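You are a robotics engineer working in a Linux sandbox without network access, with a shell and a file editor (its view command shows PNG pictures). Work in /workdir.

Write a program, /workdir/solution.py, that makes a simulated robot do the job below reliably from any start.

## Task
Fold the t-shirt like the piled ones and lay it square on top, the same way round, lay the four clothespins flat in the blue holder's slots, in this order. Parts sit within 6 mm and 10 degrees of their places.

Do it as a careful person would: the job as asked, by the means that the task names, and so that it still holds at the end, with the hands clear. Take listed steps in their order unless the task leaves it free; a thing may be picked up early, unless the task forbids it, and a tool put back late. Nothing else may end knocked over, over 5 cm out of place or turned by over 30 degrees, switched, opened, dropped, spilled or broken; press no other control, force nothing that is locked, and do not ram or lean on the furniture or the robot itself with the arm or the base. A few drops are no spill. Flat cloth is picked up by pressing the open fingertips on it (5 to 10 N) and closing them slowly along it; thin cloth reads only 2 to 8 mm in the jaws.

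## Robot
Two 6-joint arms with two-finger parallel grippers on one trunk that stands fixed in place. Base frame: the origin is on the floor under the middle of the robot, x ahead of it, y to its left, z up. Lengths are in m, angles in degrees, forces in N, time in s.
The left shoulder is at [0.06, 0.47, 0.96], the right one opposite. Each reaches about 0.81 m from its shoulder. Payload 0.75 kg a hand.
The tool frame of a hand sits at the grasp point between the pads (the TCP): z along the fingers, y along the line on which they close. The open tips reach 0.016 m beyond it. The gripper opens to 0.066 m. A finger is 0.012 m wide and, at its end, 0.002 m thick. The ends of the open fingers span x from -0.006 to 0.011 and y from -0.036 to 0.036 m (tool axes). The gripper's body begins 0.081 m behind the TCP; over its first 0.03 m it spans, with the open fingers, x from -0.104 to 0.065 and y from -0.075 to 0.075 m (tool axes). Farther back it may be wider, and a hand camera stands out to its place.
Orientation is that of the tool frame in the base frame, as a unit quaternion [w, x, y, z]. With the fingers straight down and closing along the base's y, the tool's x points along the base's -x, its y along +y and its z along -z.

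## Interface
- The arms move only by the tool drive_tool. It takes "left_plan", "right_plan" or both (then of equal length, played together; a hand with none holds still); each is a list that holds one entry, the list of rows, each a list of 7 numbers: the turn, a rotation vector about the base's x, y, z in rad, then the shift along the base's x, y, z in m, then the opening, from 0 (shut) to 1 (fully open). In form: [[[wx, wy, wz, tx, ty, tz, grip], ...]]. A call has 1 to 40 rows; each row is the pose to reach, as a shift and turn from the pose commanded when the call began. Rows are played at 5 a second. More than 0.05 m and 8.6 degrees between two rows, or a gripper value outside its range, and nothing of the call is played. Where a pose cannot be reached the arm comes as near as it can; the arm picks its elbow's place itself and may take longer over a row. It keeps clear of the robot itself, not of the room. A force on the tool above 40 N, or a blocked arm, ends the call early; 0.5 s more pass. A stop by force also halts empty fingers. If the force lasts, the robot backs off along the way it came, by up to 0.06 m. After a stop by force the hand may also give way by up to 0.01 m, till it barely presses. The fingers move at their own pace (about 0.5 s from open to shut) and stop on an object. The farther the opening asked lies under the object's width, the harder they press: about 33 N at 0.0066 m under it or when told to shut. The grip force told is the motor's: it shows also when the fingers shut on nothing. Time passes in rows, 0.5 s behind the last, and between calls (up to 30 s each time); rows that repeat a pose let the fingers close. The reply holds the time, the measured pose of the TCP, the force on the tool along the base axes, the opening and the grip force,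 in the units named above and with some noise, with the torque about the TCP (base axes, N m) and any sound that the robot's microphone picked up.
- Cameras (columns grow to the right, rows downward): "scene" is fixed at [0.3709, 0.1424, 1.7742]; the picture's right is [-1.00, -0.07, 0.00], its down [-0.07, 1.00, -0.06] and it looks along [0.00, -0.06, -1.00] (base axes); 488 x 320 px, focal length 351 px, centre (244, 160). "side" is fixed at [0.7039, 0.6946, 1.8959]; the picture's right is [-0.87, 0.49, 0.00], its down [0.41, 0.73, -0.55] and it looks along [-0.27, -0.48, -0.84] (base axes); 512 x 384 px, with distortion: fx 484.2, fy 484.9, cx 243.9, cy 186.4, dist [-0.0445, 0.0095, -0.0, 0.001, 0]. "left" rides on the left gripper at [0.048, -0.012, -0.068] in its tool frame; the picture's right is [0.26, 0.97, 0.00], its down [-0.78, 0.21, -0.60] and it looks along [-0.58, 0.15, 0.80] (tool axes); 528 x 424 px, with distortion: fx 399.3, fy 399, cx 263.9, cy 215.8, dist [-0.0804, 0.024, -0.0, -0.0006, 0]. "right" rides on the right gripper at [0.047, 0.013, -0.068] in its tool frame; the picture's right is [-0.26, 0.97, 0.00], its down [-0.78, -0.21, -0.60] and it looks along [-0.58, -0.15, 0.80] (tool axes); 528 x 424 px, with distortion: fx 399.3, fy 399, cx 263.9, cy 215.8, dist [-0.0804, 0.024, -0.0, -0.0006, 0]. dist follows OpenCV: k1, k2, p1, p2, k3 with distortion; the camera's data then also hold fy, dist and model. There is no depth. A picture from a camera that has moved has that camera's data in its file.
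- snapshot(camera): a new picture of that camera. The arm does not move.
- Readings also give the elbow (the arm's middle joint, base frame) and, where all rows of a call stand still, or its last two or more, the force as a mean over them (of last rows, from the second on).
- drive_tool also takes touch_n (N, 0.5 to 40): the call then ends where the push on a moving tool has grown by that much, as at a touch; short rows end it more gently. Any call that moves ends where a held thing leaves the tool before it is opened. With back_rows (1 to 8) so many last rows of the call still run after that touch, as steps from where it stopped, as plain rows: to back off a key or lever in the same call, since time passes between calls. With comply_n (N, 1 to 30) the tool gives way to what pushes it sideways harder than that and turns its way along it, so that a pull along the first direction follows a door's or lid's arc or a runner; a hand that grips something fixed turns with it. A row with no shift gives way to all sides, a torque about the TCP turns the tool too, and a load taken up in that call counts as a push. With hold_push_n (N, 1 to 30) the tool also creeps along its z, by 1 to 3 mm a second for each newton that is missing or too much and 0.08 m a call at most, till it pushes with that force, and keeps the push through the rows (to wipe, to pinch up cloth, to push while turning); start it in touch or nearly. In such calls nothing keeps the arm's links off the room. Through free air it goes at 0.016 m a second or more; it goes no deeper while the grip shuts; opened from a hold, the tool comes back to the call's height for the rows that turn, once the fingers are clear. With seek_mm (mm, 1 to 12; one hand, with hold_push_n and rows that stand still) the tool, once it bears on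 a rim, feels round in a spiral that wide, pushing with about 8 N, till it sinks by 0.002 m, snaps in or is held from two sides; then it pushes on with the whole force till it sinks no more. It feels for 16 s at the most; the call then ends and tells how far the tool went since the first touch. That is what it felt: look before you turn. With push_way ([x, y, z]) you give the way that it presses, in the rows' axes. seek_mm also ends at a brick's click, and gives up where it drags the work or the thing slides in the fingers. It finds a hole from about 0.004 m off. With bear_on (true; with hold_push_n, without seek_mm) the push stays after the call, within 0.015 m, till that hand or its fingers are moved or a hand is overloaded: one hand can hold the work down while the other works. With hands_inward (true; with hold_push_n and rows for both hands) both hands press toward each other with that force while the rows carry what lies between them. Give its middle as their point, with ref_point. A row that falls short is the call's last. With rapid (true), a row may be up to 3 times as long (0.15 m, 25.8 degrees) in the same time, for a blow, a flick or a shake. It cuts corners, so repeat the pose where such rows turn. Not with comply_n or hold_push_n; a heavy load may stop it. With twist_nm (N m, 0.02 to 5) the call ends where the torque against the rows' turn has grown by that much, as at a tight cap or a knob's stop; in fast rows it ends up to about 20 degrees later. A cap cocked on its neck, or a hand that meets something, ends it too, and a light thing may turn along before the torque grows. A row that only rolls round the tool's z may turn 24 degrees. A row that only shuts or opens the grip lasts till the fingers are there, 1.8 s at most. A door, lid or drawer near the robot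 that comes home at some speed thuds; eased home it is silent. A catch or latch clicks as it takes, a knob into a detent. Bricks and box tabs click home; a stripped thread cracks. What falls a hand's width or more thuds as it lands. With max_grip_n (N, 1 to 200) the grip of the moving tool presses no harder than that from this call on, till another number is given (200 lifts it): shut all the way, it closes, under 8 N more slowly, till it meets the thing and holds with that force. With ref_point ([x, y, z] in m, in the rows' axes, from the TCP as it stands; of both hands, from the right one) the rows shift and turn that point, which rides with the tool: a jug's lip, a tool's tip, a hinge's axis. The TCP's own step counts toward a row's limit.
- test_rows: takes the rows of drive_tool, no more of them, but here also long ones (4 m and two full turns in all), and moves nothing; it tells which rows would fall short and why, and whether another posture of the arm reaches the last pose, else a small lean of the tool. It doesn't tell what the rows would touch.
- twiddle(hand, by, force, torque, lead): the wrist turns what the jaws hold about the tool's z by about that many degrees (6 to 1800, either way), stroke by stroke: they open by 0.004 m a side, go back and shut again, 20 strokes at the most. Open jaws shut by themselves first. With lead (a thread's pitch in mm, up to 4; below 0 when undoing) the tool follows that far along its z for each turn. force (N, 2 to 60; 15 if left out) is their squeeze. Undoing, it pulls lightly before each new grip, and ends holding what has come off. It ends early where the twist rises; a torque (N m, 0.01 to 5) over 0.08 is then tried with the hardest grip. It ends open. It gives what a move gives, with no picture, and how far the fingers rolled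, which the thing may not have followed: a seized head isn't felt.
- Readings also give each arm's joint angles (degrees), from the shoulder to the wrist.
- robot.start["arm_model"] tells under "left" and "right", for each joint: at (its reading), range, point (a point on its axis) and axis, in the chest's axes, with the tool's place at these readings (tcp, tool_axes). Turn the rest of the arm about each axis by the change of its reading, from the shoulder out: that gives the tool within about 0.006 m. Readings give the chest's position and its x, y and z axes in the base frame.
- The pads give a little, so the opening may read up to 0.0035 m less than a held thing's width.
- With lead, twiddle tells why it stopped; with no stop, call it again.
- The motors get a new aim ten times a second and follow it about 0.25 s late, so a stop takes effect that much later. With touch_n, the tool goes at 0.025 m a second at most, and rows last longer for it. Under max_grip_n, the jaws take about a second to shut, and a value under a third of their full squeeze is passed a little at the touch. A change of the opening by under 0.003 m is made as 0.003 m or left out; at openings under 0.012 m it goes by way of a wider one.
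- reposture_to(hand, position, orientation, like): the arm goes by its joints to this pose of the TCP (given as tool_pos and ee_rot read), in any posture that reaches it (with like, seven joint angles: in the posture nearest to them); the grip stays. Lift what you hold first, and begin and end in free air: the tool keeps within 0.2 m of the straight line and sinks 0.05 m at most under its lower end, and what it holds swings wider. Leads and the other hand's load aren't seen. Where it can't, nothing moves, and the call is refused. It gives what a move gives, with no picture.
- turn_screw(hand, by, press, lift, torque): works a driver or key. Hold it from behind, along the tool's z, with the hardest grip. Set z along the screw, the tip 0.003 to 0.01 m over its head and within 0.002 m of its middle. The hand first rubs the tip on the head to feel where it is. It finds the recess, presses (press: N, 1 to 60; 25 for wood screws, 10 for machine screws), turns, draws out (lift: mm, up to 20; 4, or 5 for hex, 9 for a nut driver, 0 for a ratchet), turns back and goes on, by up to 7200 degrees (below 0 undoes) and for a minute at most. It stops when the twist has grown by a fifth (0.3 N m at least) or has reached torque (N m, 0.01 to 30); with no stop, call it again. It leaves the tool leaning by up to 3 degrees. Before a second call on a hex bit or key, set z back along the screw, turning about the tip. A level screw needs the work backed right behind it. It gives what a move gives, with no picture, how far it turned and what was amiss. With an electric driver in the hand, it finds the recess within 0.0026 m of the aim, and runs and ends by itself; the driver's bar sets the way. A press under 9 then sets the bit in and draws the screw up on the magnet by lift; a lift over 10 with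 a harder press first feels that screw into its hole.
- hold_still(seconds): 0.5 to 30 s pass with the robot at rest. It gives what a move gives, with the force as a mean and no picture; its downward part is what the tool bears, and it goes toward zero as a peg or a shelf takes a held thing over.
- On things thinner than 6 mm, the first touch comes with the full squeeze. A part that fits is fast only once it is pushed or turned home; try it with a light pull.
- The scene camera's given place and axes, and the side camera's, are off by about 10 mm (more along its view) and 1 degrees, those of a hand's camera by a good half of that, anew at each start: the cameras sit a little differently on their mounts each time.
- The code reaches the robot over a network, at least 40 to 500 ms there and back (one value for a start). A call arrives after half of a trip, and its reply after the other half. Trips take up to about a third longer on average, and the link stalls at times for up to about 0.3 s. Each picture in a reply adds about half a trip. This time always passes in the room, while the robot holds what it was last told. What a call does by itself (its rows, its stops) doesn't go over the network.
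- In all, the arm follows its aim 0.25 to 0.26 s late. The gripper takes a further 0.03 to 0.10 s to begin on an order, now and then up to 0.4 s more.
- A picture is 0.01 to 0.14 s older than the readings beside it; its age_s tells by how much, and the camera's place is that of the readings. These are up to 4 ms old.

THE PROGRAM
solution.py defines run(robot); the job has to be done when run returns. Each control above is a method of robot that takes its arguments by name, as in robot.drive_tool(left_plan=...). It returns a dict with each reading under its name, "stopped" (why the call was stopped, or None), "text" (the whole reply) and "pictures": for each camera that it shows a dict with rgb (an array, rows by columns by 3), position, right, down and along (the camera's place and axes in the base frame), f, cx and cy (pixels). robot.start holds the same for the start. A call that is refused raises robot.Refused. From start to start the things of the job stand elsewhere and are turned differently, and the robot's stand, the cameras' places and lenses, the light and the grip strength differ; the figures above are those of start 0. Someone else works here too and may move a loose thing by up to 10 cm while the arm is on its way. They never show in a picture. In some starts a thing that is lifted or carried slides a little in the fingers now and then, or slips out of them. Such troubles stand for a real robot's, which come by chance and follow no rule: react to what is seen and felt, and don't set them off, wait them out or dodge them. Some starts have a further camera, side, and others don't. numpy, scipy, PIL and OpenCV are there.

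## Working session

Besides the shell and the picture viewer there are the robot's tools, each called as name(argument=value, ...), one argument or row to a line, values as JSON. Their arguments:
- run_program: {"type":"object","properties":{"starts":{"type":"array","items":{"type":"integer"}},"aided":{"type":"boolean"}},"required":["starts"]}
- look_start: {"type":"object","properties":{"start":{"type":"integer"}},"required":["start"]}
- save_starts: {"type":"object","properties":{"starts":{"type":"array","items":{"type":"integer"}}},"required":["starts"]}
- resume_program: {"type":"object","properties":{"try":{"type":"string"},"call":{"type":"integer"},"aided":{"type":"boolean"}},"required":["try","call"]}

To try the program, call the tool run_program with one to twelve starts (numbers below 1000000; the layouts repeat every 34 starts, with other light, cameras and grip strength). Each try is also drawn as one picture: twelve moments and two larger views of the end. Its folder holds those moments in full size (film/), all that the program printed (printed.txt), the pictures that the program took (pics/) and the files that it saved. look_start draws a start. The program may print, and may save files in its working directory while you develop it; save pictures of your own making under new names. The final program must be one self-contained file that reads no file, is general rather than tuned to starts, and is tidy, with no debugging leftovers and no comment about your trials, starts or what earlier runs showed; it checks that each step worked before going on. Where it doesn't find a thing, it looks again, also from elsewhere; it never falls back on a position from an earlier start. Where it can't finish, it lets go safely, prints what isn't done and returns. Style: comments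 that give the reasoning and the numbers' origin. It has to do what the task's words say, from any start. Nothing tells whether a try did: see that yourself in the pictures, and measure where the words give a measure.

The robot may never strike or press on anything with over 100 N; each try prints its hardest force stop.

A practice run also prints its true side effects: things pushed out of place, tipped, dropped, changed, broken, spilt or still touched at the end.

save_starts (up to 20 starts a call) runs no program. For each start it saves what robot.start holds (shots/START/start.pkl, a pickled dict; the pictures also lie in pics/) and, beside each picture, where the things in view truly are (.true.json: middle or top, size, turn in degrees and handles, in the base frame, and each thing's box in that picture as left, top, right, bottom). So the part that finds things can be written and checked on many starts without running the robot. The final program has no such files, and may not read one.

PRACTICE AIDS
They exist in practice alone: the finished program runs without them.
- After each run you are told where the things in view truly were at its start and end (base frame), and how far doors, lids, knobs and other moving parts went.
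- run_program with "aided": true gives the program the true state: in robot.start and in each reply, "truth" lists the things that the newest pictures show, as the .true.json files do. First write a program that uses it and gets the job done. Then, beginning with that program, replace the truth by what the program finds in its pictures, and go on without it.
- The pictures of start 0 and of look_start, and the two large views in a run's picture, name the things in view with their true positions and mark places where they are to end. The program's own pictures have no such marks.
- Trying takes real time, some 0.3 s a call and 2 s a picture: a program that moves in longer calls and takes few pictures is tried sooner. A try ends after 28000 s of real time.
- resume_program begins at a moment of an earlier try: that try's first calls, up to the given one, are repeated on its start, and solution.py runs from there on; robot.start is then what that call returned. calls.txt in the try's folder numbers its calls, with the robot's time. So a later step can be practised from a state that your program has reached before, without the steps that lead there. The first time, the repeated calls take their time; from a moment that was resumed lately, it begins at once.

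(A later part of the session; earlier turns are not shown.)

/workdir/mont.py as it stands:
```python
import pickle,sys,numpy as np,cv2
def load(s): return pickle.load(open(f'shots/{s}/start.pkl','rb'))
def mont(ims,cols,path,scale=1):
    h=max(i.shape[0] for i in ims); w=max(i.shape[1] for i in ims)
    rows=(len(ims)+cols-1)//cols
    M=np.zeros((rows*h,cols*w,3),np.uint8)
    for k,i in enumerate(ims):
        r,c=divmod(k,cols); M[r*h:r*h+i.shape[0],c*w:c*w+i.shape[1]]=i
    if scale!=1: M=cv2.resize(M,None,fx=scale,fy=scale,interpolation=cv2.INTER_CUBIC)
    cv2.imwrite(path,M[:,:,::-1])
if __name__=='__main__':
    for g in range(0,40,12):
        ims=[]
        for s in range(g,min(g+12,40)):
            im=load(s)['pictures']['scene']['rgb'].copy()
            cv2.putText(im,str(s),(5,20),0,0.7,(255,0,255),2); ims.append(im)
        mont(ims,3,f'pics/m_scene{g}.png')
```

View /workdir/pics/m_scene0.png

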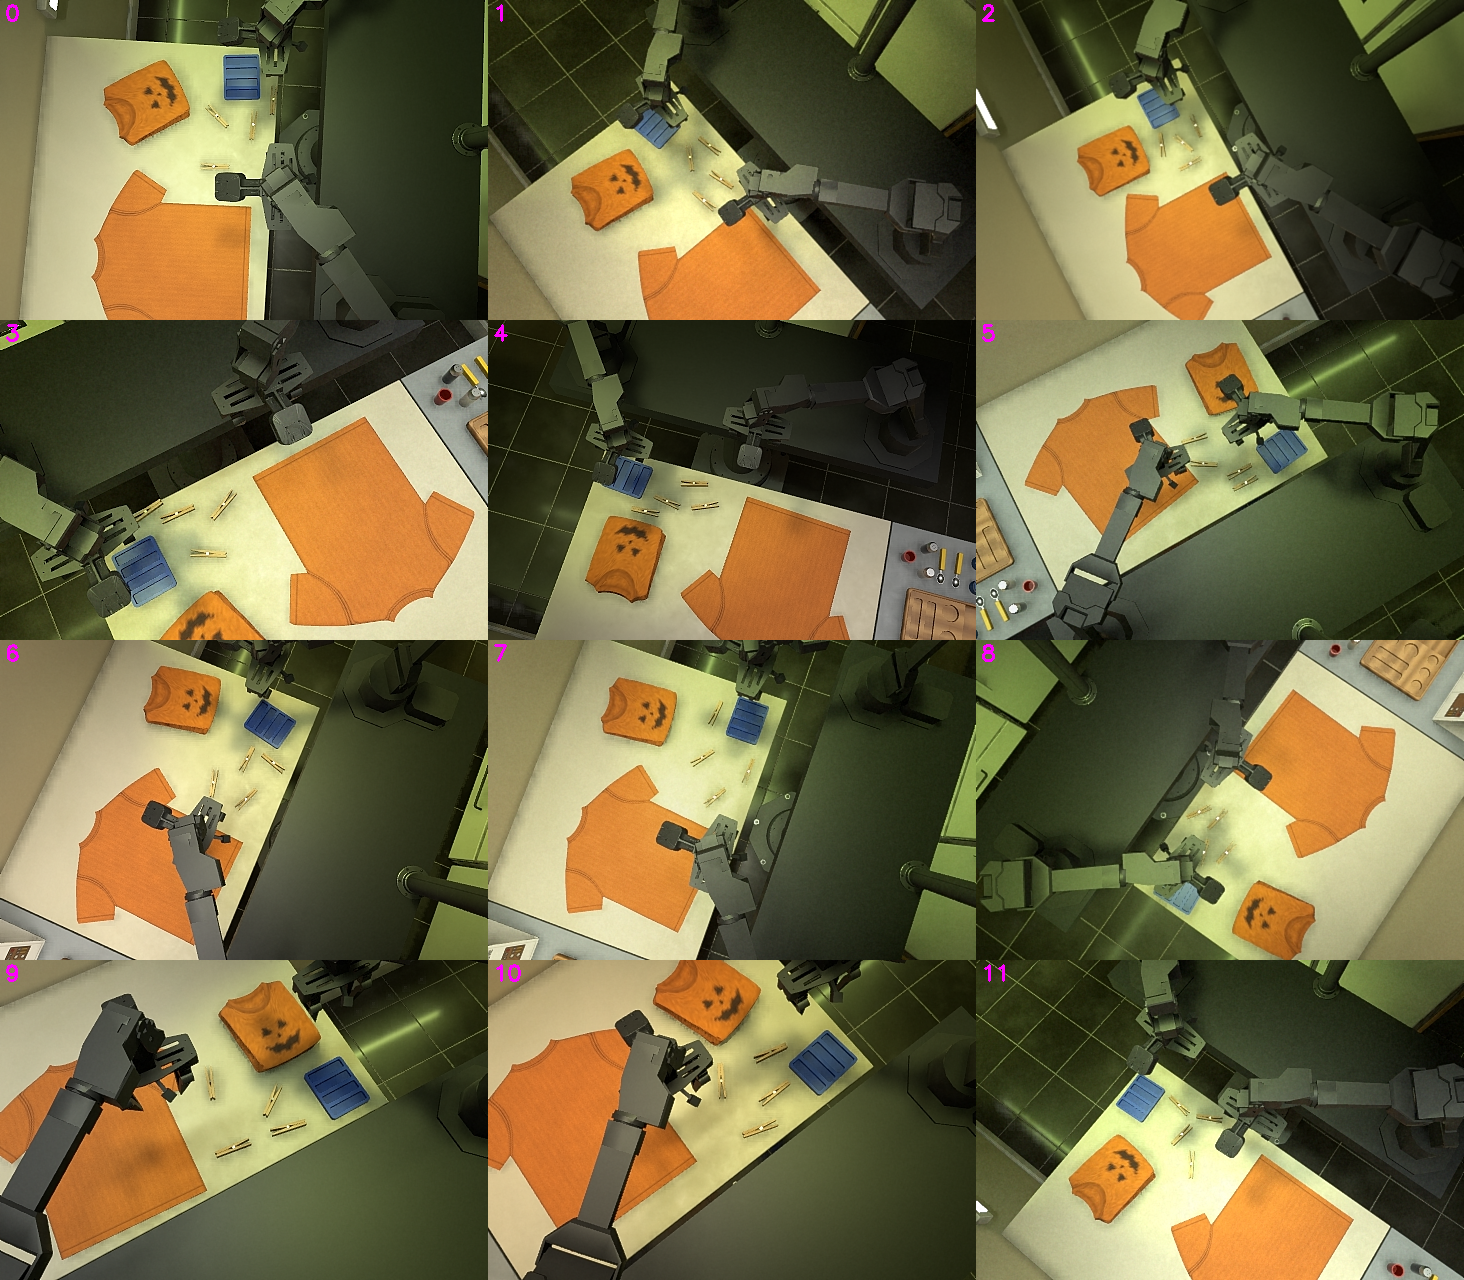

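View /workdir/pics/m_scene12.png

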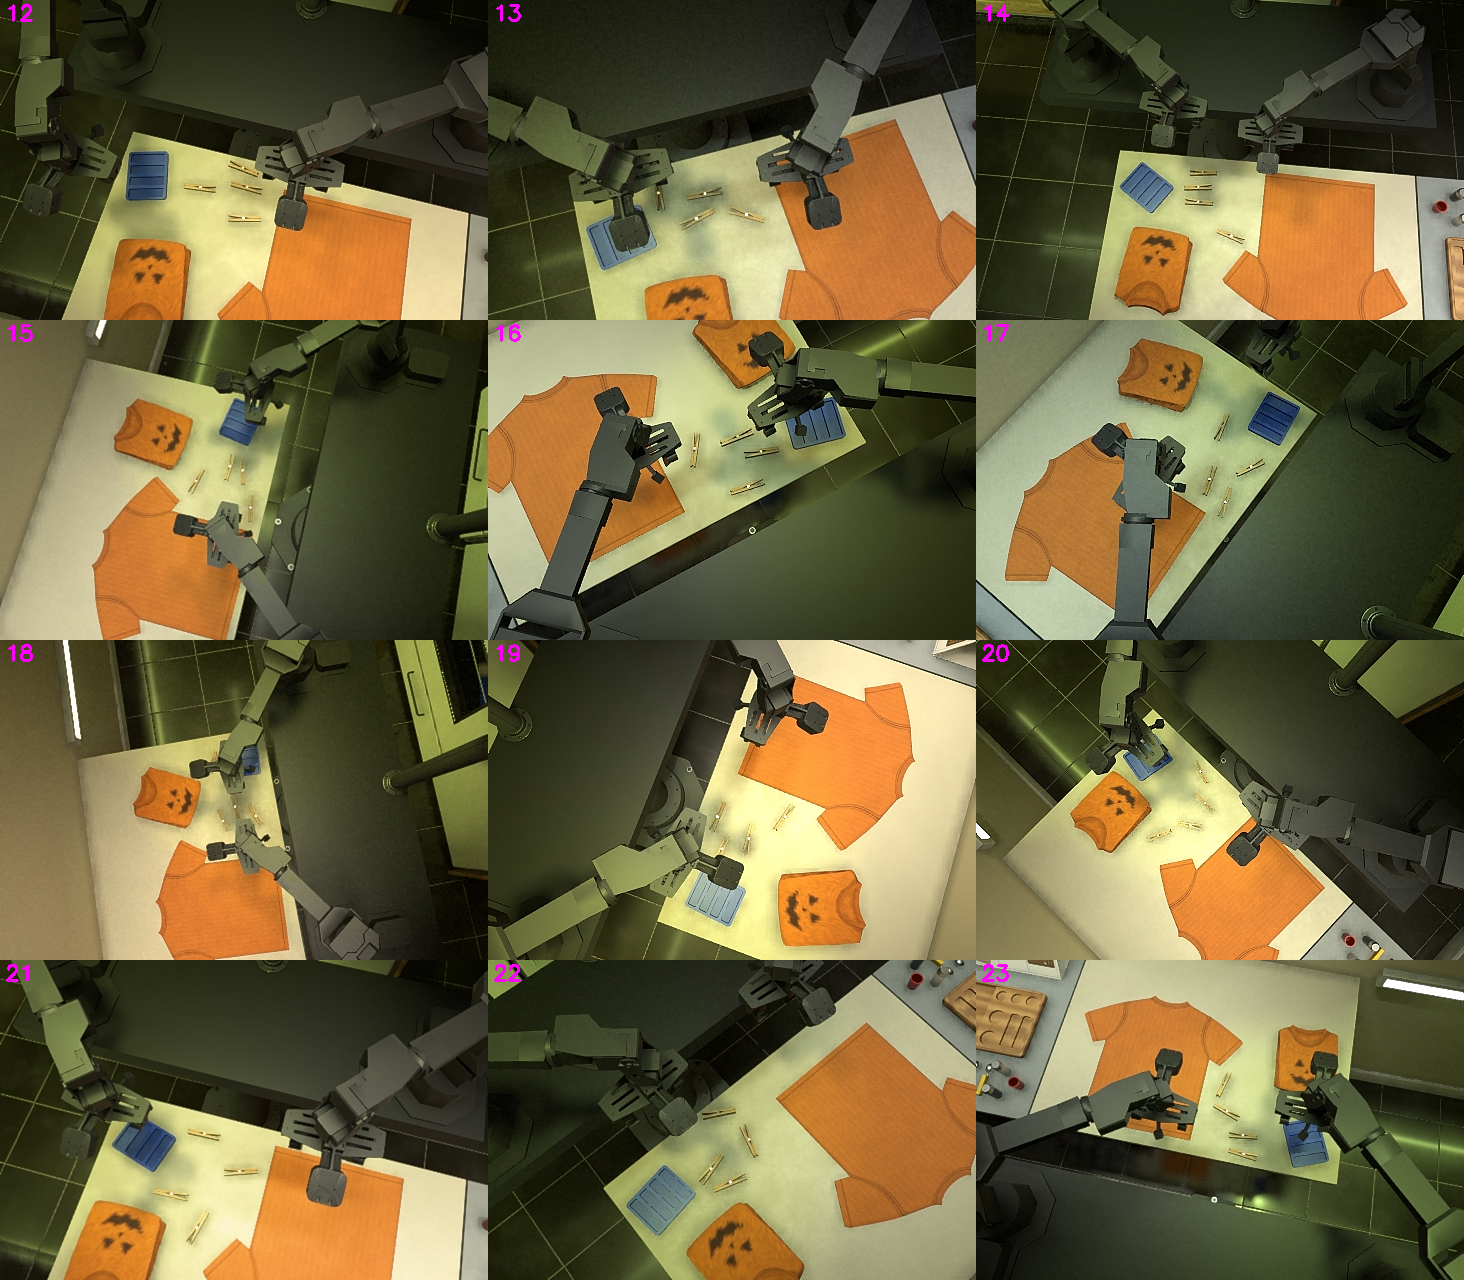

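View /workdir/pics/m_scene24.png

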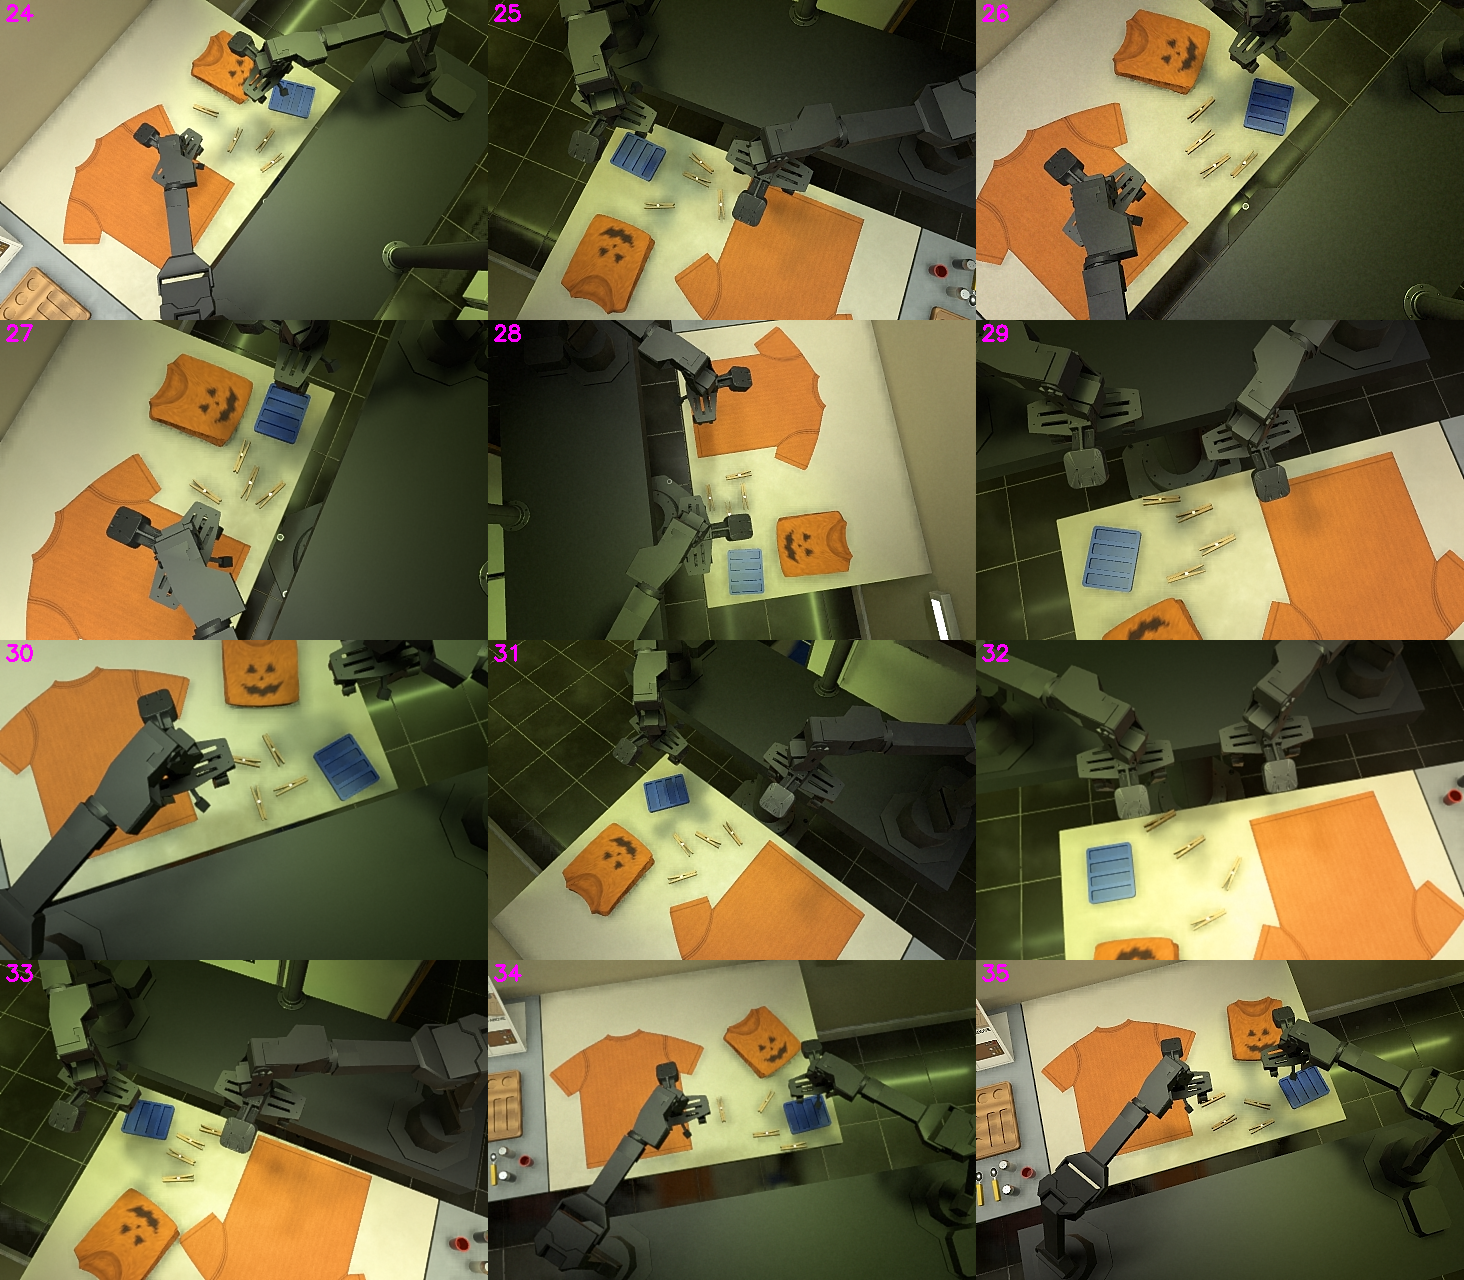

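```bash
cd /workdir; python3 -c "
from mont import *
ims=[]
for s in range(12):
    im=load(s)['pictures']['side']['rgb'].copy(); cv2.putText(im,str(s),(5,20),0,0.7,(255,0,255),2); ims.append(im)
mont(ims,3,'pics/m_side0.png')
ims=[]
for s in range(12):
    im=load(s)['pictures']['right']['rgb'].copy(); cv2.putText(im,str(s),(5,20),0,0.7,(255,0,255),2); ims.append(im)
mont(ims,3,'pics/m_right0.png')
for s in range(40): print(s,list(load(s)['pictures']))
" | grep -v side; python3 - <<'E'
import json,numpy as np
for s in range(34):
    T={}
    for c in ['scene','side','left','right']:
        try:
            for t in json.load(open(f'/workdir/shots/{s}/pics/000_{c}.true.json'))['things']:
                T[(t['name'],tuple(t['centre']))]=t
        except Exception as e: pass
    sh=[t for t in T.values() if t['name']=='orange t-shirt'][0]
    d=np.array(sh['neck'])-sh['centre']
    pile=sorted([t for t in T.values() if 'folded' in t['name']],key=lambda t:-t['centre'][2])
    h=[t for t in T.values() if 'holder' in t['name']][0]
    print(s,'shirt',sh['centre'][:2],round(np.degrees(np.arctan2(d[1],d[0]))),'pile',[(p['centre'],p['yaw']) for p in pile],'holder',h['centre'][:2],h['yaw'], set(t['name'] for t in T.values())-{'orange t-shirt','folded orange t-shirt','blue holder','clothespin'})
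E
```

```text
0 shirt [0.581, 0.391] 1 pile [([0.677, -0.062, 0.771], -59.0), ([0.682, -0.057, 0.75], -61.0)] holder [0.405, -0.156] -85.0 set()
1 shirt [0.561, 0.237] -1 pile [([0.612, -0.222, 0.771], -100.0), ([0.622, -0.224, 0.75], -103.0)] holder [0.384, -0.305] -81.0 set()
2 shirt [0.568, 0.251] 0 pile [([0.66, -0.131, 0.771], -93.0), ([0.67, -0.131, 0.75], -95.0)] holder [0.438, -0.229] 90.0 set()
3 shirt [0.529, 0.22] 1 pile [([0.617, -0.207, 0.771], -73.0), ([0.627, -0.196, 0.75], -76.0)] holder [0.382, -0.278] -179.0 set()
4 shirt [0.58, 0.223] -4 pile [([0.614, -0.224, 0.771], -90.0), ([0.624, -0.221, 0.75], -92.0)] holder [0.375, -0.303] -95.0 set()
5 shirt [0.527, 0.249] 10 pile [([0.587, -0.187, 0.771], -95.0), ([0.597, -0.189, 0.75], -98.0)] holder [0.29, -0.233] -84.0 set()
6 shirt [0.494, 0.239] -3 pile [([0.603, -0.251, 0.771], -79.0), ([0.614, -0.238, 0.75], -82.0)] holder [0.322, -0.287] 168.0 set()
7 shirt [0.591, 0.224] -5 pile [([0.732, -0.201, 0.771], -84.0)] holder [0.397, -0.291] -90.0 set()
8 shirt [0.529, 0.226] -3 pile [([0.666, -0.239, 0.771], -80.0), ([0.677, -0.228, 0.75], -83.0)] holder [0.374, -0.328] 3.0 set()
9 shirt [0.452, 0.281] -2 pile [([0.508, -0.198, 0.771], -87.0), ([0.519, -0.192, 0.75], -89.0)] holder [0.286, -0.257] -179.0 set()
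10 shirt [0.51, 0.231] -1 pile [([0.584, -0.192, 0.771], -73.0), ([0.593, -0.18, 0.75], -76.0)] holder [0.278, -0.307] -85.0 set()
11 shirt [0.577, 0.305] 0 pile [] holder [0.427, -0.281] -177.0 set()
12 shirt [0.534, 0.217] 1 pile [([0.627, -0.218, 0.771], -80.0), ([0.638, -0.206, 0.75], -82.0)] holder [0.361, -0.315] -164.0 set()
13 shirt [0.523, 0.341] 4 pile [([0.621, -0.102, 0.771], -95.0), ([0.631, -0.104, 0.75], -98.0)] holder [0.387, -0.207] -80.0 set()
14 shirt [0.564, 0.273] -2 pile [([0.653, -0.185, 0.771], -95.0)] holder [0.413, -0.245] -123.0 set()
15 shirt [0.549, 0.295] -1 pile [([0.699, -0.095, 0.771], -96.0), ([0.709, -0.098, 0.75], -99.0)] holder [0.437, -0.204] -100.0 set()
16 shirt [0.532, 0.34] 1 pile [([0.623, -0.156, 0.771], -80.0), ([0.634, -0.144, 0.75], -83.0)] holder [0.349, -0.207] 76.0 set()
17 shirt [0.495, 0.208] 5 pile [([0.63, -0.215, 0.771], -70.0), ([0.639, -0.206, 0.75], -72.0)] holder [0.289, -0.309] -82.0 set()
18 shirt [0.47, 0.326] -3 pile [([0.584, -0.099, 0.771], -115.0), ([0.593, -0.094, 0.75], -117.0)] holder [0.283, -0.195] -92.0 set()
19 shirt [0.6, 0.253] -2 pile [([0.689, -0.172, 0.771], -67.0)] holder [0.422, -0.239] 174.0 set()
20 shirt [0.504, 0.249] -2 pile [([0.587, -0.249, 0.771], -89.0), ([0.597, -0.245, 0.75], -91.0)] holder [0.377, -0.292] 170.0 set()
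21 shirt [0.518, 0.301] 0 pile [([0.641, -0.164, 0.771], -89.0), ([0.651, -0.16, 0.75], -92.0)] holder [0.367, -0.195] 74.0 set()
22 shirt [0.628, 0.284] 0 pile [([0.644, -0.201, 0.771], -88.0), ([0.654, -0.196, 0.75], -91.0)] holder [0.412, -0.26] -82.0 set()
23 shirt [0.568, 0.251] 0 pile [([0.65, -0.211, 0.771], -85.0), ([0.662, -0.204, 0.75], -88.0)] holder [0.399, -0.245] 22.0 set()
24 shirt [0.503, 0.28] 5 pile [([0.527, -0.201, 0.771], -86.0), ([0.54, -0.195, 0.75], -88.0)] holder [0.308, -0.233] 22.0 set()
25 shirt [0.518, 0.201] 0 pile [([0.655, -0.235, 0.771], -89.0), ([0.665, -0.231, 0.75], -92.0)] holder [0.36, -0.295] -93.0 set()
26 shirt [0.522, 0.363] -2 pile [([0.632, -0.071, 0.771], -64.0), ([0.639, -0.065, 0.75], -67.0)] holder [0.332, -0.146] -61.0 set()
27 shirt [0.518, 0.301] 0 pile [([0.543, -0.142, 0.771], -89.0), ([0.553, -0.139, 0.75], -92.0)] holder [0.346, -0.193] -86.0 set()
28 shirt [0.557, 0.284] 1 pile [([0.645, -0.209, 0.771], -92.0), ([0.655, -0.207, 0.75], -94.0)] holder [0.427, -0.259] 85.0 set()
29 shirt [0.574, 0.32] 1 pile [] holder [0.415, -0.193] -22.0 set()
30 shirt [0.497, 0.295] 2 pile [([0.59, -0.137, 0.771], -105.0), ([0.599, -0.137, 0.75], -108.0)] holder [0.283, -0.248] 13.0 set()
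31 shirt [0.56, 0.321] -1 pile [([0.69, -0.151, 0.771], -89.0), ([0.7, -0.147, 0.75], -91.0)] holder [0.41, -0.192] 145.0 set()
32 shirt [0.577, 0.295] 4 pile [([0.695, -0.203, 0.771], -97.0)] holder [0.425, -0.233] 179.0 set()
33 shirt [0.438, 0.225] 1 pile [([0.604, -0.144, 0.771], -105.0), ([0.614, -0.143, 0.75], -107.0)] holder [0.286, -0.255] -79.0 set()
```

View /workdir/pics/m_side0.png

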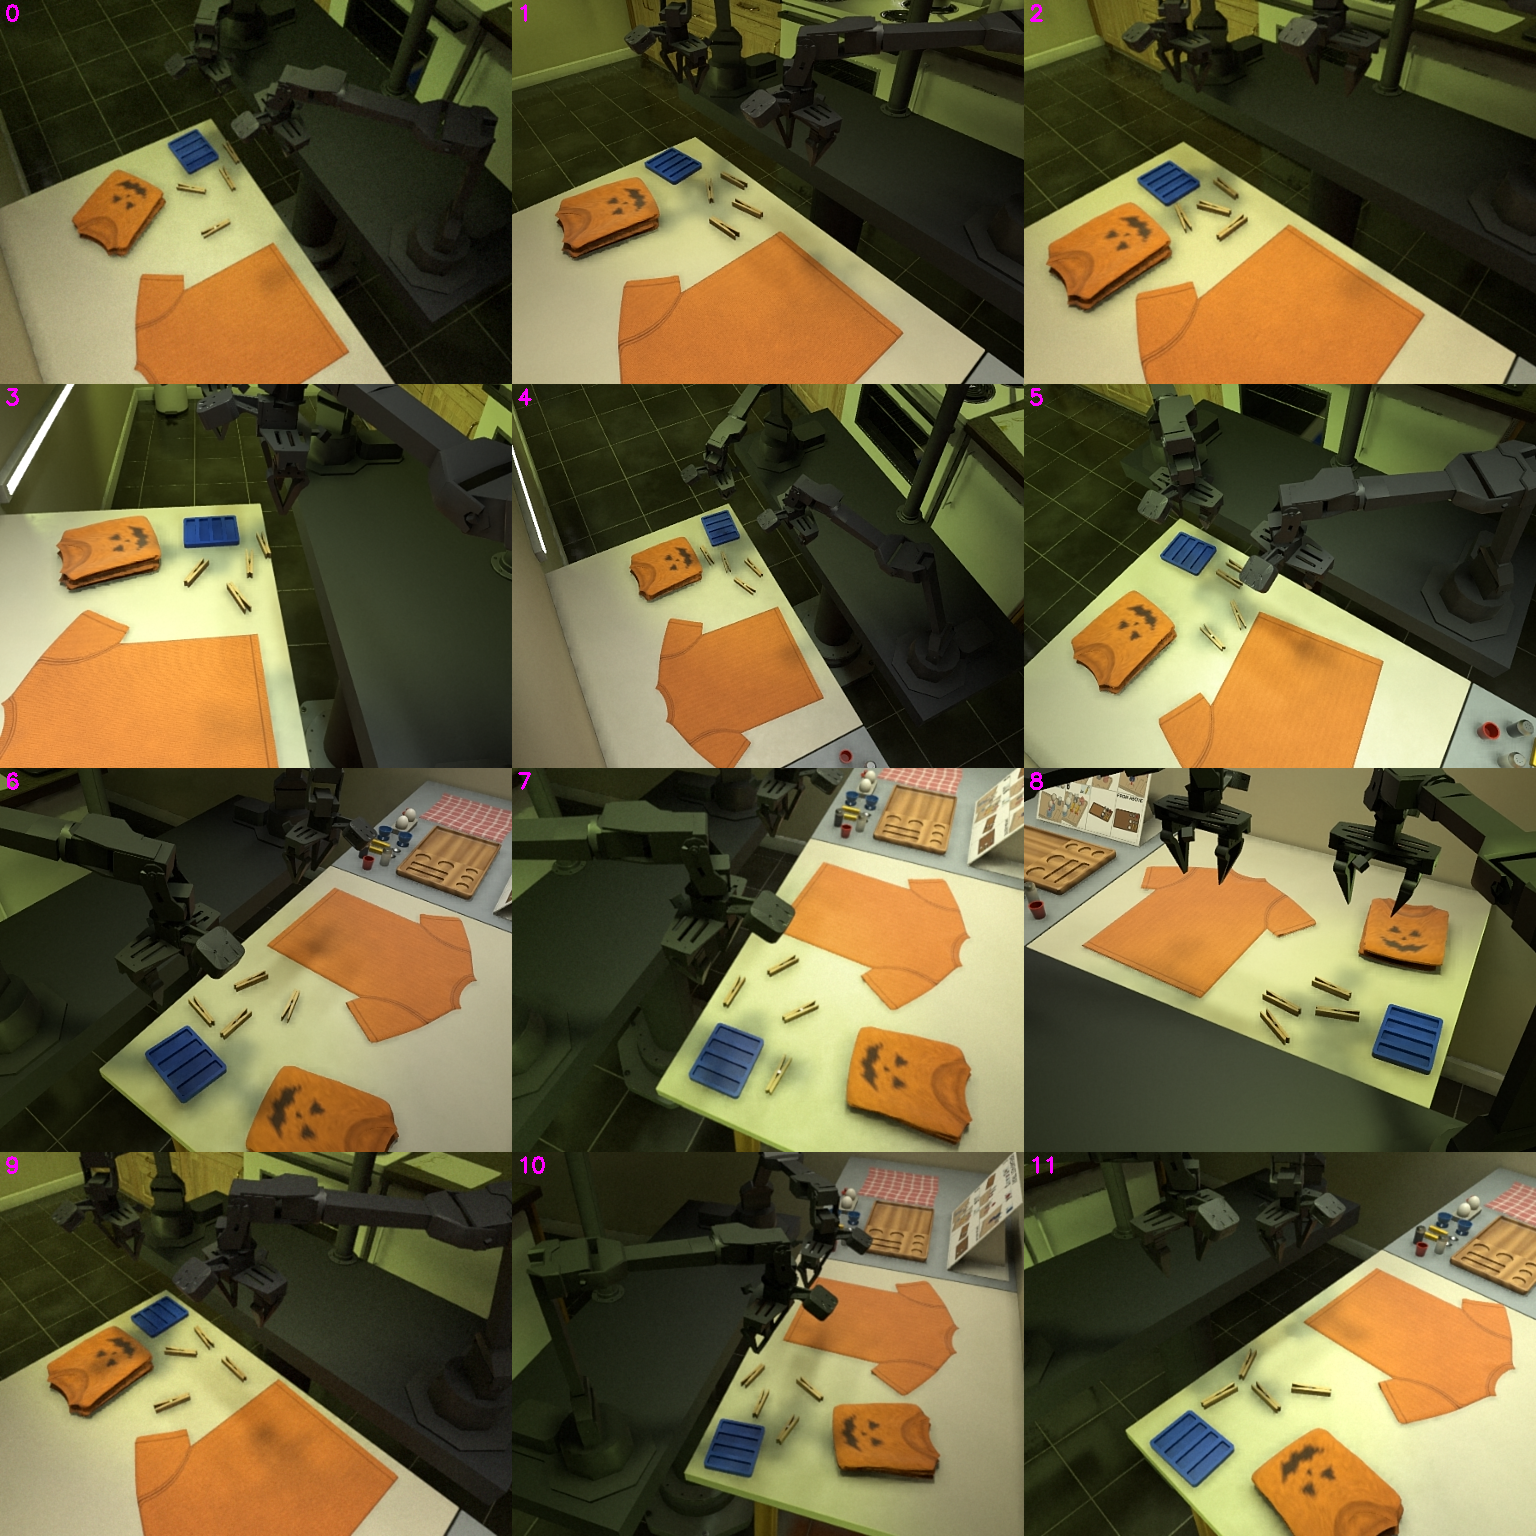

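View /workdir/pics/m_right0.png

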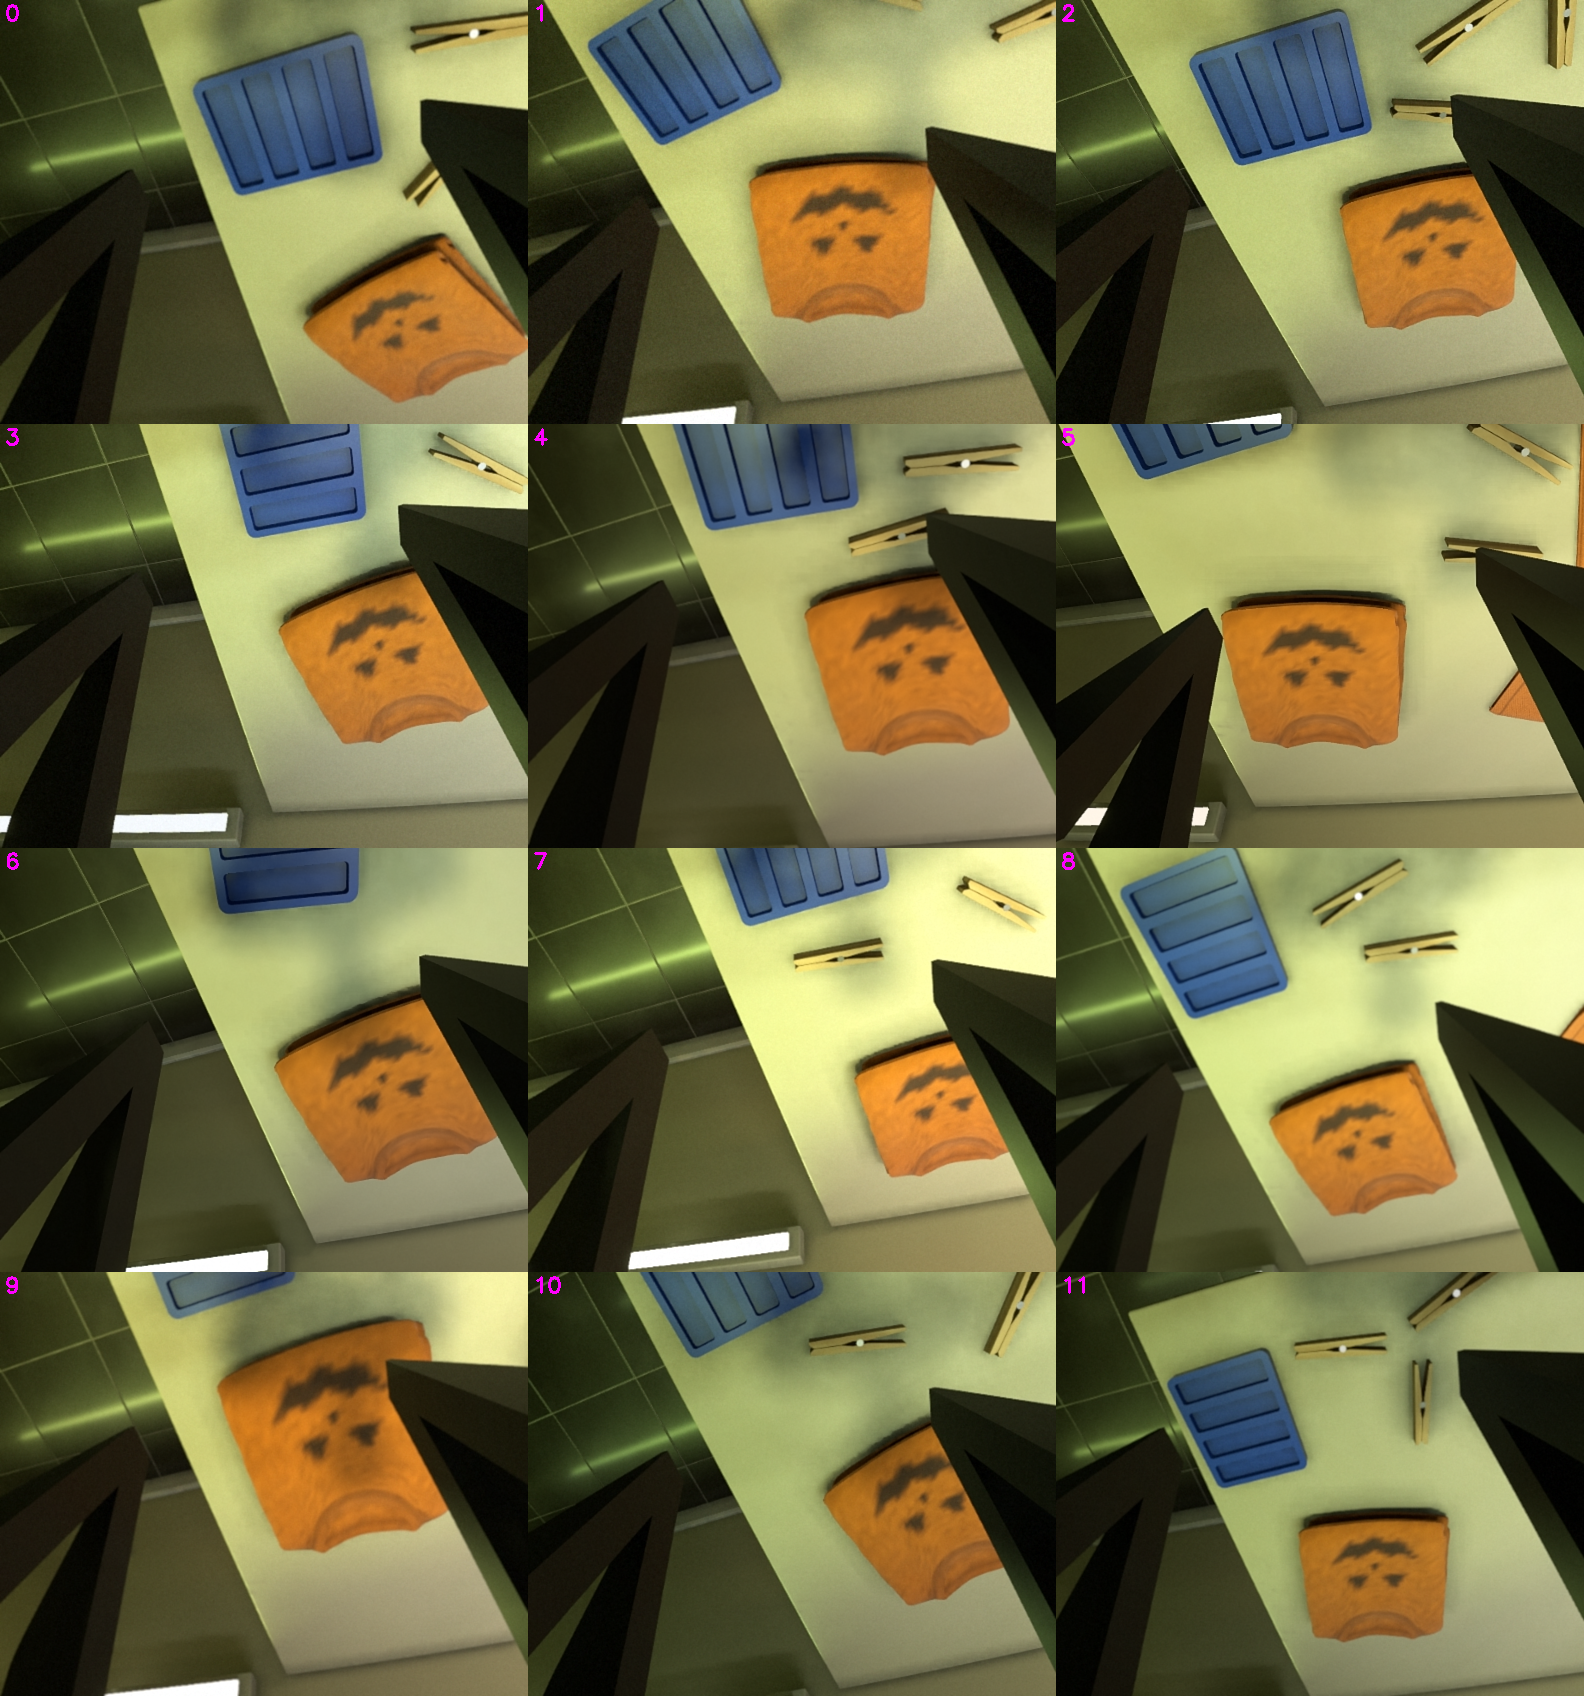

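look_start(
  start=3,
)

```text
clock: 0.0
left_tool_pos: [0.2796, 0.0745, 1.071]
left_ee_rot: [-0.006, 0.003, 1.0, 0.01]
left_contact_force: [0.1, -0.3, 0.3]
left_torque: [0.0, 0.02, 0.0]
left_finger_gap: 0.0661
left_grasp_force: 0.1
left_joint angles: [61.0, 20.7, 0.0, 59.5, 0.0, 101.2, 60.6]
left_elbow: [0.138, 0.329, 1.2199]
right_tool_pos: [0.3533, -0.2719, 1.019]
right_ee_rot: [-0.009, -0.002, 1.0, -0.005]
right_contact_force: [0.2, 0.1, 0.2]
right_torque: [-0.01, 0.0, 0.01]
right_finger_gap: 0.0661
right_grasp_force: 0.1
right_joint angles: [34.0, 0.2, 0.0, 97.6, 0.1, 83.3, 33.8]
right_elbow: [0.11, -0.4359, 1.26]
chest position: [-0.0001, -0.0002, 0.9599]
chest axes: [[1.0, 0.0, 0.0], [0.0, 1.0, 0.0], [0.0, 0.0, 1.0]]
pictures: runs/003_start3/pics/000_scene.png, runs/003_start3/pics/000_right.png, runs/003_start3/pics/000_left.png, runs/003_start3/pics/000_side.png
```

```bash
cd /workdir; mkdir -p dev; cat > dev/base.py <<'E'
import time, json, pickle
import numpy as np, cv2
from scipy.spatial.transform import Rotation as Rot

DOWN = np.diag([-1.0, 1.0, -1.0])
def rz(d): return Rot.from_euler('z', d, degrees=True).as_matrix()
def quat_R(q): return Rot.from_quat([q[1], q[2], q[3], q[0]]).as_matrix()
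def tool_R(yaw=0.0, lean=0.0, toward=None):
    """fingers down, turned by yaw; then leaned by lean so that they point toward that heading"""
    toward = yaw if toward is None else toward
    a = np.radians(toward)
    axis = np.array([np.sin(a), -np.cos(a), 0.0])
    return Rot.from_rotvec(axis * np.radians(lean)).as_matrix() @ rz(yaw) @ DOWN

class Arms:
    def __init__(s, robot):
        s.robot = robot; s.last = robot.start
        s.grip = {h: float(np.clip(s.last[h + '_finger_gap'] / 0.066, 0, 1)) for h in ('left', 'right')}
        for h in s.grip:
            if s.grip[h] < 0.15: s.grip[h] = 0.0
    def pos(s, h): return np.array(s.last[h + '_tool_pos'])
    def rot(s, h): return quat_R(s.last[h + '_ee_rot'])
    def tip(s, h): return s.pos(h) + s.rot(h)[:, 2] * 0.016
    def show(s, h, tag=''):
        r = s.last
        print(f"{tag} t={r['clock']} wall={time.time()%10000:.0f} {h} tip={s.tip(h).round(4)} z={s.rot(h)[:,2].round(2)} F={r[h+'_contact_force']} gap={r[h+'_finger_gap']} gf={r[h+'_grasp_force']} stop={r['stopped']}", flush=True)
    def rows(s, h, way, step=0.03, astep=7.0):
        """way: list of (tip, R, grip) from the measured pose"""
        p0, R0 = s.pos(h), s.rot(h)
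        t, R, g = s.tip(h), R0, s.grip[h]
        out = []
        for w in way:
            t1 = t if w[0] is None else np.array(w[0], float)
            R1 = R if len(w) < 2 or w[1] is None else w[1]
            g1 = g if len(w) < 3 or w[2] is None else w[2]
            rv = Rot.from_matrix(R1 @ R.T).as_rotvec()
            n = max(1, int(np.ceil(np.linalg.norm(t1 - t) / step)), int(np.ceil(np.degrees(np.linalg.norm(rv)) / astep)))
            for k in range(1, n + 1):
                f = k / n
                Rk = Rot.from_rotvec(rv * f).as_matrix() @ R
                pk = t + (t1 - t) * f - Rk[:, 2] * 0.016
                out.append((pk, Rk, g + (g1 - g) * f))
            t, R, g = t1, R1, g1
        return out
    def play(s, plans, **kw):
        n = max(len(v) for v in plans.values())
        plans = {h: v + [v[-1]] * (n - len(v)) for h, v in plans.items()}
        ref = {h: (s.pos(h), s.rot(h)) for h in plans}
        for i in range(0, n, 40):
            args = {}
            for h, v in plans.items():
                p0, R0 = ref[h]
                args[h + '_plan'] = [[[*map(float, Rot.from_matrix(R @ R0.T).as_rotvec()), *map(float, p - p0), float(np.clip(g,0,1))] for p, R, g in v[i:i + 40]]]
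                ref[h] = v[i:i + 40][-1][:2]; s.grip[h] = v[i:i + 40][-1][2]
            s.last = s.robot.drive_tool(**args, **kw)
            if s.last['stopped']: break
        return s.last
    def go(s, h, way, step=0.03, astep=7.0, **kw):
        return s.play({h: s.rows(h, way, step, astep)}, **kw)
    def raw(s, h, rows, **kw):
        s.last = s.robot.drive_tool(**{h + '_plan': [[list(map(float, r)) for r in rows]]}, **kw)
        s.grip[h] = rows[-1][6]
        return s.last
    def snap(s, cam):
        r = s.robot.snapshot(camera=cam)
        s.truth = r.get('truth')
        return r['pictures'][cam]
def thing(truth, name):
    if isinstance(truth, dict): truth = truth['things']
    return [t for t in truth if t['name'] == name]
E
cat > dev/e1.py <<'E'
def run(robot):
    A = Arms(robot)
    print(robot.start['truth'])
    sh = thing(robot.start['truth'], 'orange t-shirt')[0]
    oc = np.array(sh['own_corners'])
    h = 'left'
    p = oc[1] + [0.04, -0.03, 0]
    A.show(h, 'start')
    r = A.go(h, [([p[0], p[1], 0.80], tool_R(0))]); A.show(h, 'above'); print(r['text'], list(r['pictures']), list(r))
    r = A.go(h, [([p[0], p[1], 0.77], tool_R(0))]); A.show(h, 'above2')
    r = A.raw(h, [[0,0,0,0,0,-0.005*k,1] for k in range(1,12)], touch_n=4); A.show(h, 'touch'); print(r['text'])
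    A.snap('left')
    r = A.raw(h, [[0,0,0,0,0,0,1]]*4 + [[0,0,0,0,0,0,1-k/10] for k in range(1,11)] + [[0,0,0,0,0,0,0]]*3, hold_push_n=7); A.show(h, 'pinch'); print(r['text'])
    A.snap('left'); A.snap('side')
    r = A.raw(h, [[0,0,0,0,0,0.02*k,0] for k in range(1,5)]); A.show(h, 'lift')
    A.snap('left'); A.snap('side'); A.snap('scene'); print(A.truth)
    r = A.raw(h, [[0,0,0,0,-0.02*k,0,0] for k in range(1,6)]); A.show(h, 'over')
    A.snap('side')
    r = A.raw(h, [[0,0,0,0,-0.005*k,-0.012*k,0] for k in range(1,6)]); A.show(h, 'down')
    A.snap('side')
    r = A.raw(h, [[0,0,0,0,0,0,0.5]]*2+[[0,0,0,0,0,0.02*k,0.5] for k in range(1,8)]); A.show(h, 'up')
    A.snap('left'); A.snap('side'); A.snap('scene'); print(A.truth)
E
cat dev/base.py dev/e1.py > solution.py
```

```text
(no output)
```

run_program(
  starts=[2],
  aided=true,
)

```text
start 2: the program ran to its end; ended at 27 s after 19 calls; force stops 0; side effects: none; picture: runs/004_start2/film.png
truly, at the start (base frame, m): orange t-shirt middle [0.568, 0.251, 0.742], its own corners (two of the hem, then the upper outer ends) [[0.337, 0.084, 0.742], [0.337, 0.417, 0.742], [0.683, 0.503, 0.743], [0.683, -0.002, 0.743]], the middle of its top edge [0.771, 0.251, 0.742], 100% lying open; blue holder middle [0.438, -0.229, 0.746], turned 90.0 degrees; clothespin middle [0.355, -0.104, 0.748], turned 86.0 degrees; clothespin middle [0.433, 0.002, 0.748], turned 1.0 degrees; clothespin middle [0.422, -0.072, 0.748], turned 112.0 degrees; clothespin middle [0.49, -0.103, 0.748], turned -110.0 degrees; folded orange t-shirt middle [0.66, -0.131, 0.771], turned -93.0 degrees; folded orange t-shirt middle [0.67, -0.131, 0.75], turned -95.0 degrees
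truly, at the end (base frame, m): orange t-shirt middle [0.538, 0.257, 0.745], its own corners (two of the hem, then the upper outer ends) [[0.299, 0.129, 0.742], [0.335, 0.285, 0.751], [0.613, 0.487, 0.742], [0.639, 0.018, 0.742]], the middle of its top edge [0.742, 0.265, 0.742], 85% lying open; blue holder middle [0.438, -0.229, 0.746], turned 90.0 degrees; clothespin middle [0.355, -0.104, 0.748], turned 86.0 degrees; clothespin middle [0.433, 0.002, 0.748], turned 1.0 degrees; clothespin middle [0.422, -0.072, 0.748], turned 112.0 degrees; clothespin middle [0.49, -0.103, 0.748], turned -110.0 degrees; folded orange t-shirt middle [0.66, -0.131, 0.771], turned -93.0 degrees; folded orange t-shirt middle [0.67, -0.131, 0.75], turned -95.0 degrees
tilt': 0, 'foot_top_z': [0.74, 0.756]}, {'name': 'clothespin', 'centre': [0.433, 0.002, 0.748], 'size': [0.084, 0.016, 0.016], 'yaw': 1.0, 'tilt': 0, 'foot_top_z': [0.74, 0.756]}, {'name': 'clothespin', 'centre': [0.422, -0.072, 0.748], 'size': [0.084, 0.016, 0.016], 'yaw': 112.0, 'tilt': 0, 'foot_top_z': [0.74, 0.756]}, {'name': 'clothespin', 'centre': [0.49, -0.103, 0.748], 'size': [0.084, 0.016, 0.016], 'yaw': -110.0, 'tilt': 0, 'foot_top_z': [0.74, 0.756]}, {'name': 'folded orange t-shirt', 'centre': [0.66, -0.131, 0.771], 'size': [0.189, 0.229, 0.021], 'yaw': -93.0, 'tilt': 0, 'foot_top_z': [0.761, 0.782]}, {'name': 'folded orange t-shirt', 'centre': [0.67, -0.131, 0.75], 'size': [0.189, 0.229, 0.021], 'yaw': -95.0, 'tilt': 0, 'foot_top_z': [0.738, 0.762]}]
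over t=21.2 wall=5074 left tip=[0.3738 0.2939 0.8153] z=[-0.01  0.   -1.  ] F=[-2.9, 2.3, 0.4] gap=0.0039 gf=3.2 stop=None
down t=23.2 wall=5083 left tip=[0.3748 0.2701 0.7583] z=[-0.01  0.01 -1.  ] F=[-2.3, 2.2, 2.8] gap=0.0039 gf=3.6 stop=None
up t=26.2 wall=5091 left tip=[0.3748 0.2661 0.8877] z=[-0.02  0.02 -1.  ] F=[-0.7, -0.3, -2.7] gap=0.0331 gf=0.1 stop=None
[{'name': 'orange t-shirt', 'centre': [0.538, 0.257, 0.745], 'corners': [[0.299, 0.129, 0.742], [0.628, 0.011, 0.743], [0.76, 0.319, 0.742], [0.601, 0.49, 0.743]], 'top_z': 0.773, 'own_corners': [[0.299, 0.129, 0.742], [0.335, 0.285, 0.751], [0.613, 0.487, 0.742], [0.639, 0.018, 0.742]], 'lies_open': 0.85, 'neck': [0.742, 0.265, 0.742]}, {'name': 'blue holder', 'centre': [0.438, -0.229, 0.746], 'size': [0.132, 0.106, 0.013], 'yaw': 90.0, 'tilt': 0, 'foot_top_z': [0.74, 0.753]}, {'name': 'clothespin', 'centre': [0.355, -0.104, 0.748], 'size': [0.084, 0.016, 0.016], 'yaw': 86.0, 'tilt': 0, 'foot_top_z': [0.74, 0.756]}, {'name': 'clothespin', 'centre': [0.433, 0.002, 0.748], 'size': [0.084, 0.016, 0.016], 'yaw': 1.0, 'tilt': 0, 'foot_top_z': [0.74, 0.756]}, {'name': 'clothespin', 'centre': [0.422, -0.072, 0.748], 'size': [0.084, 0.016, 0.016], 'yaw': 112.0, 'tilt': 0, 'foot_top_z': [0.74, 0.756]}, {'name': 'clothespin', 'centre': [0.49, -0.103, 0.748], 'size': [0.084, 0.016, 0.016], 'yaw': -110.0, 'tilt': 0, 'foot_top_z': [0.74, 0.756]}, {'name': 'folded orange t-shirt', 'centre': [0.66, -0.131, 0.771], 'size': [0.189, 0.229, 0.021], 'yaw': -93.0, 'tilt': 0, 'foot_top_z': [0.761, 0.782]}, {'name': 'folded orange t-shirt', 'centre': [0.67, -0.131, 0.75], 'size': [0.189, 0.229, 0.021], 'yaw': -95.0, 'tilt': 0, 'foot_top_z': [0.738, 0.762]}]
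```

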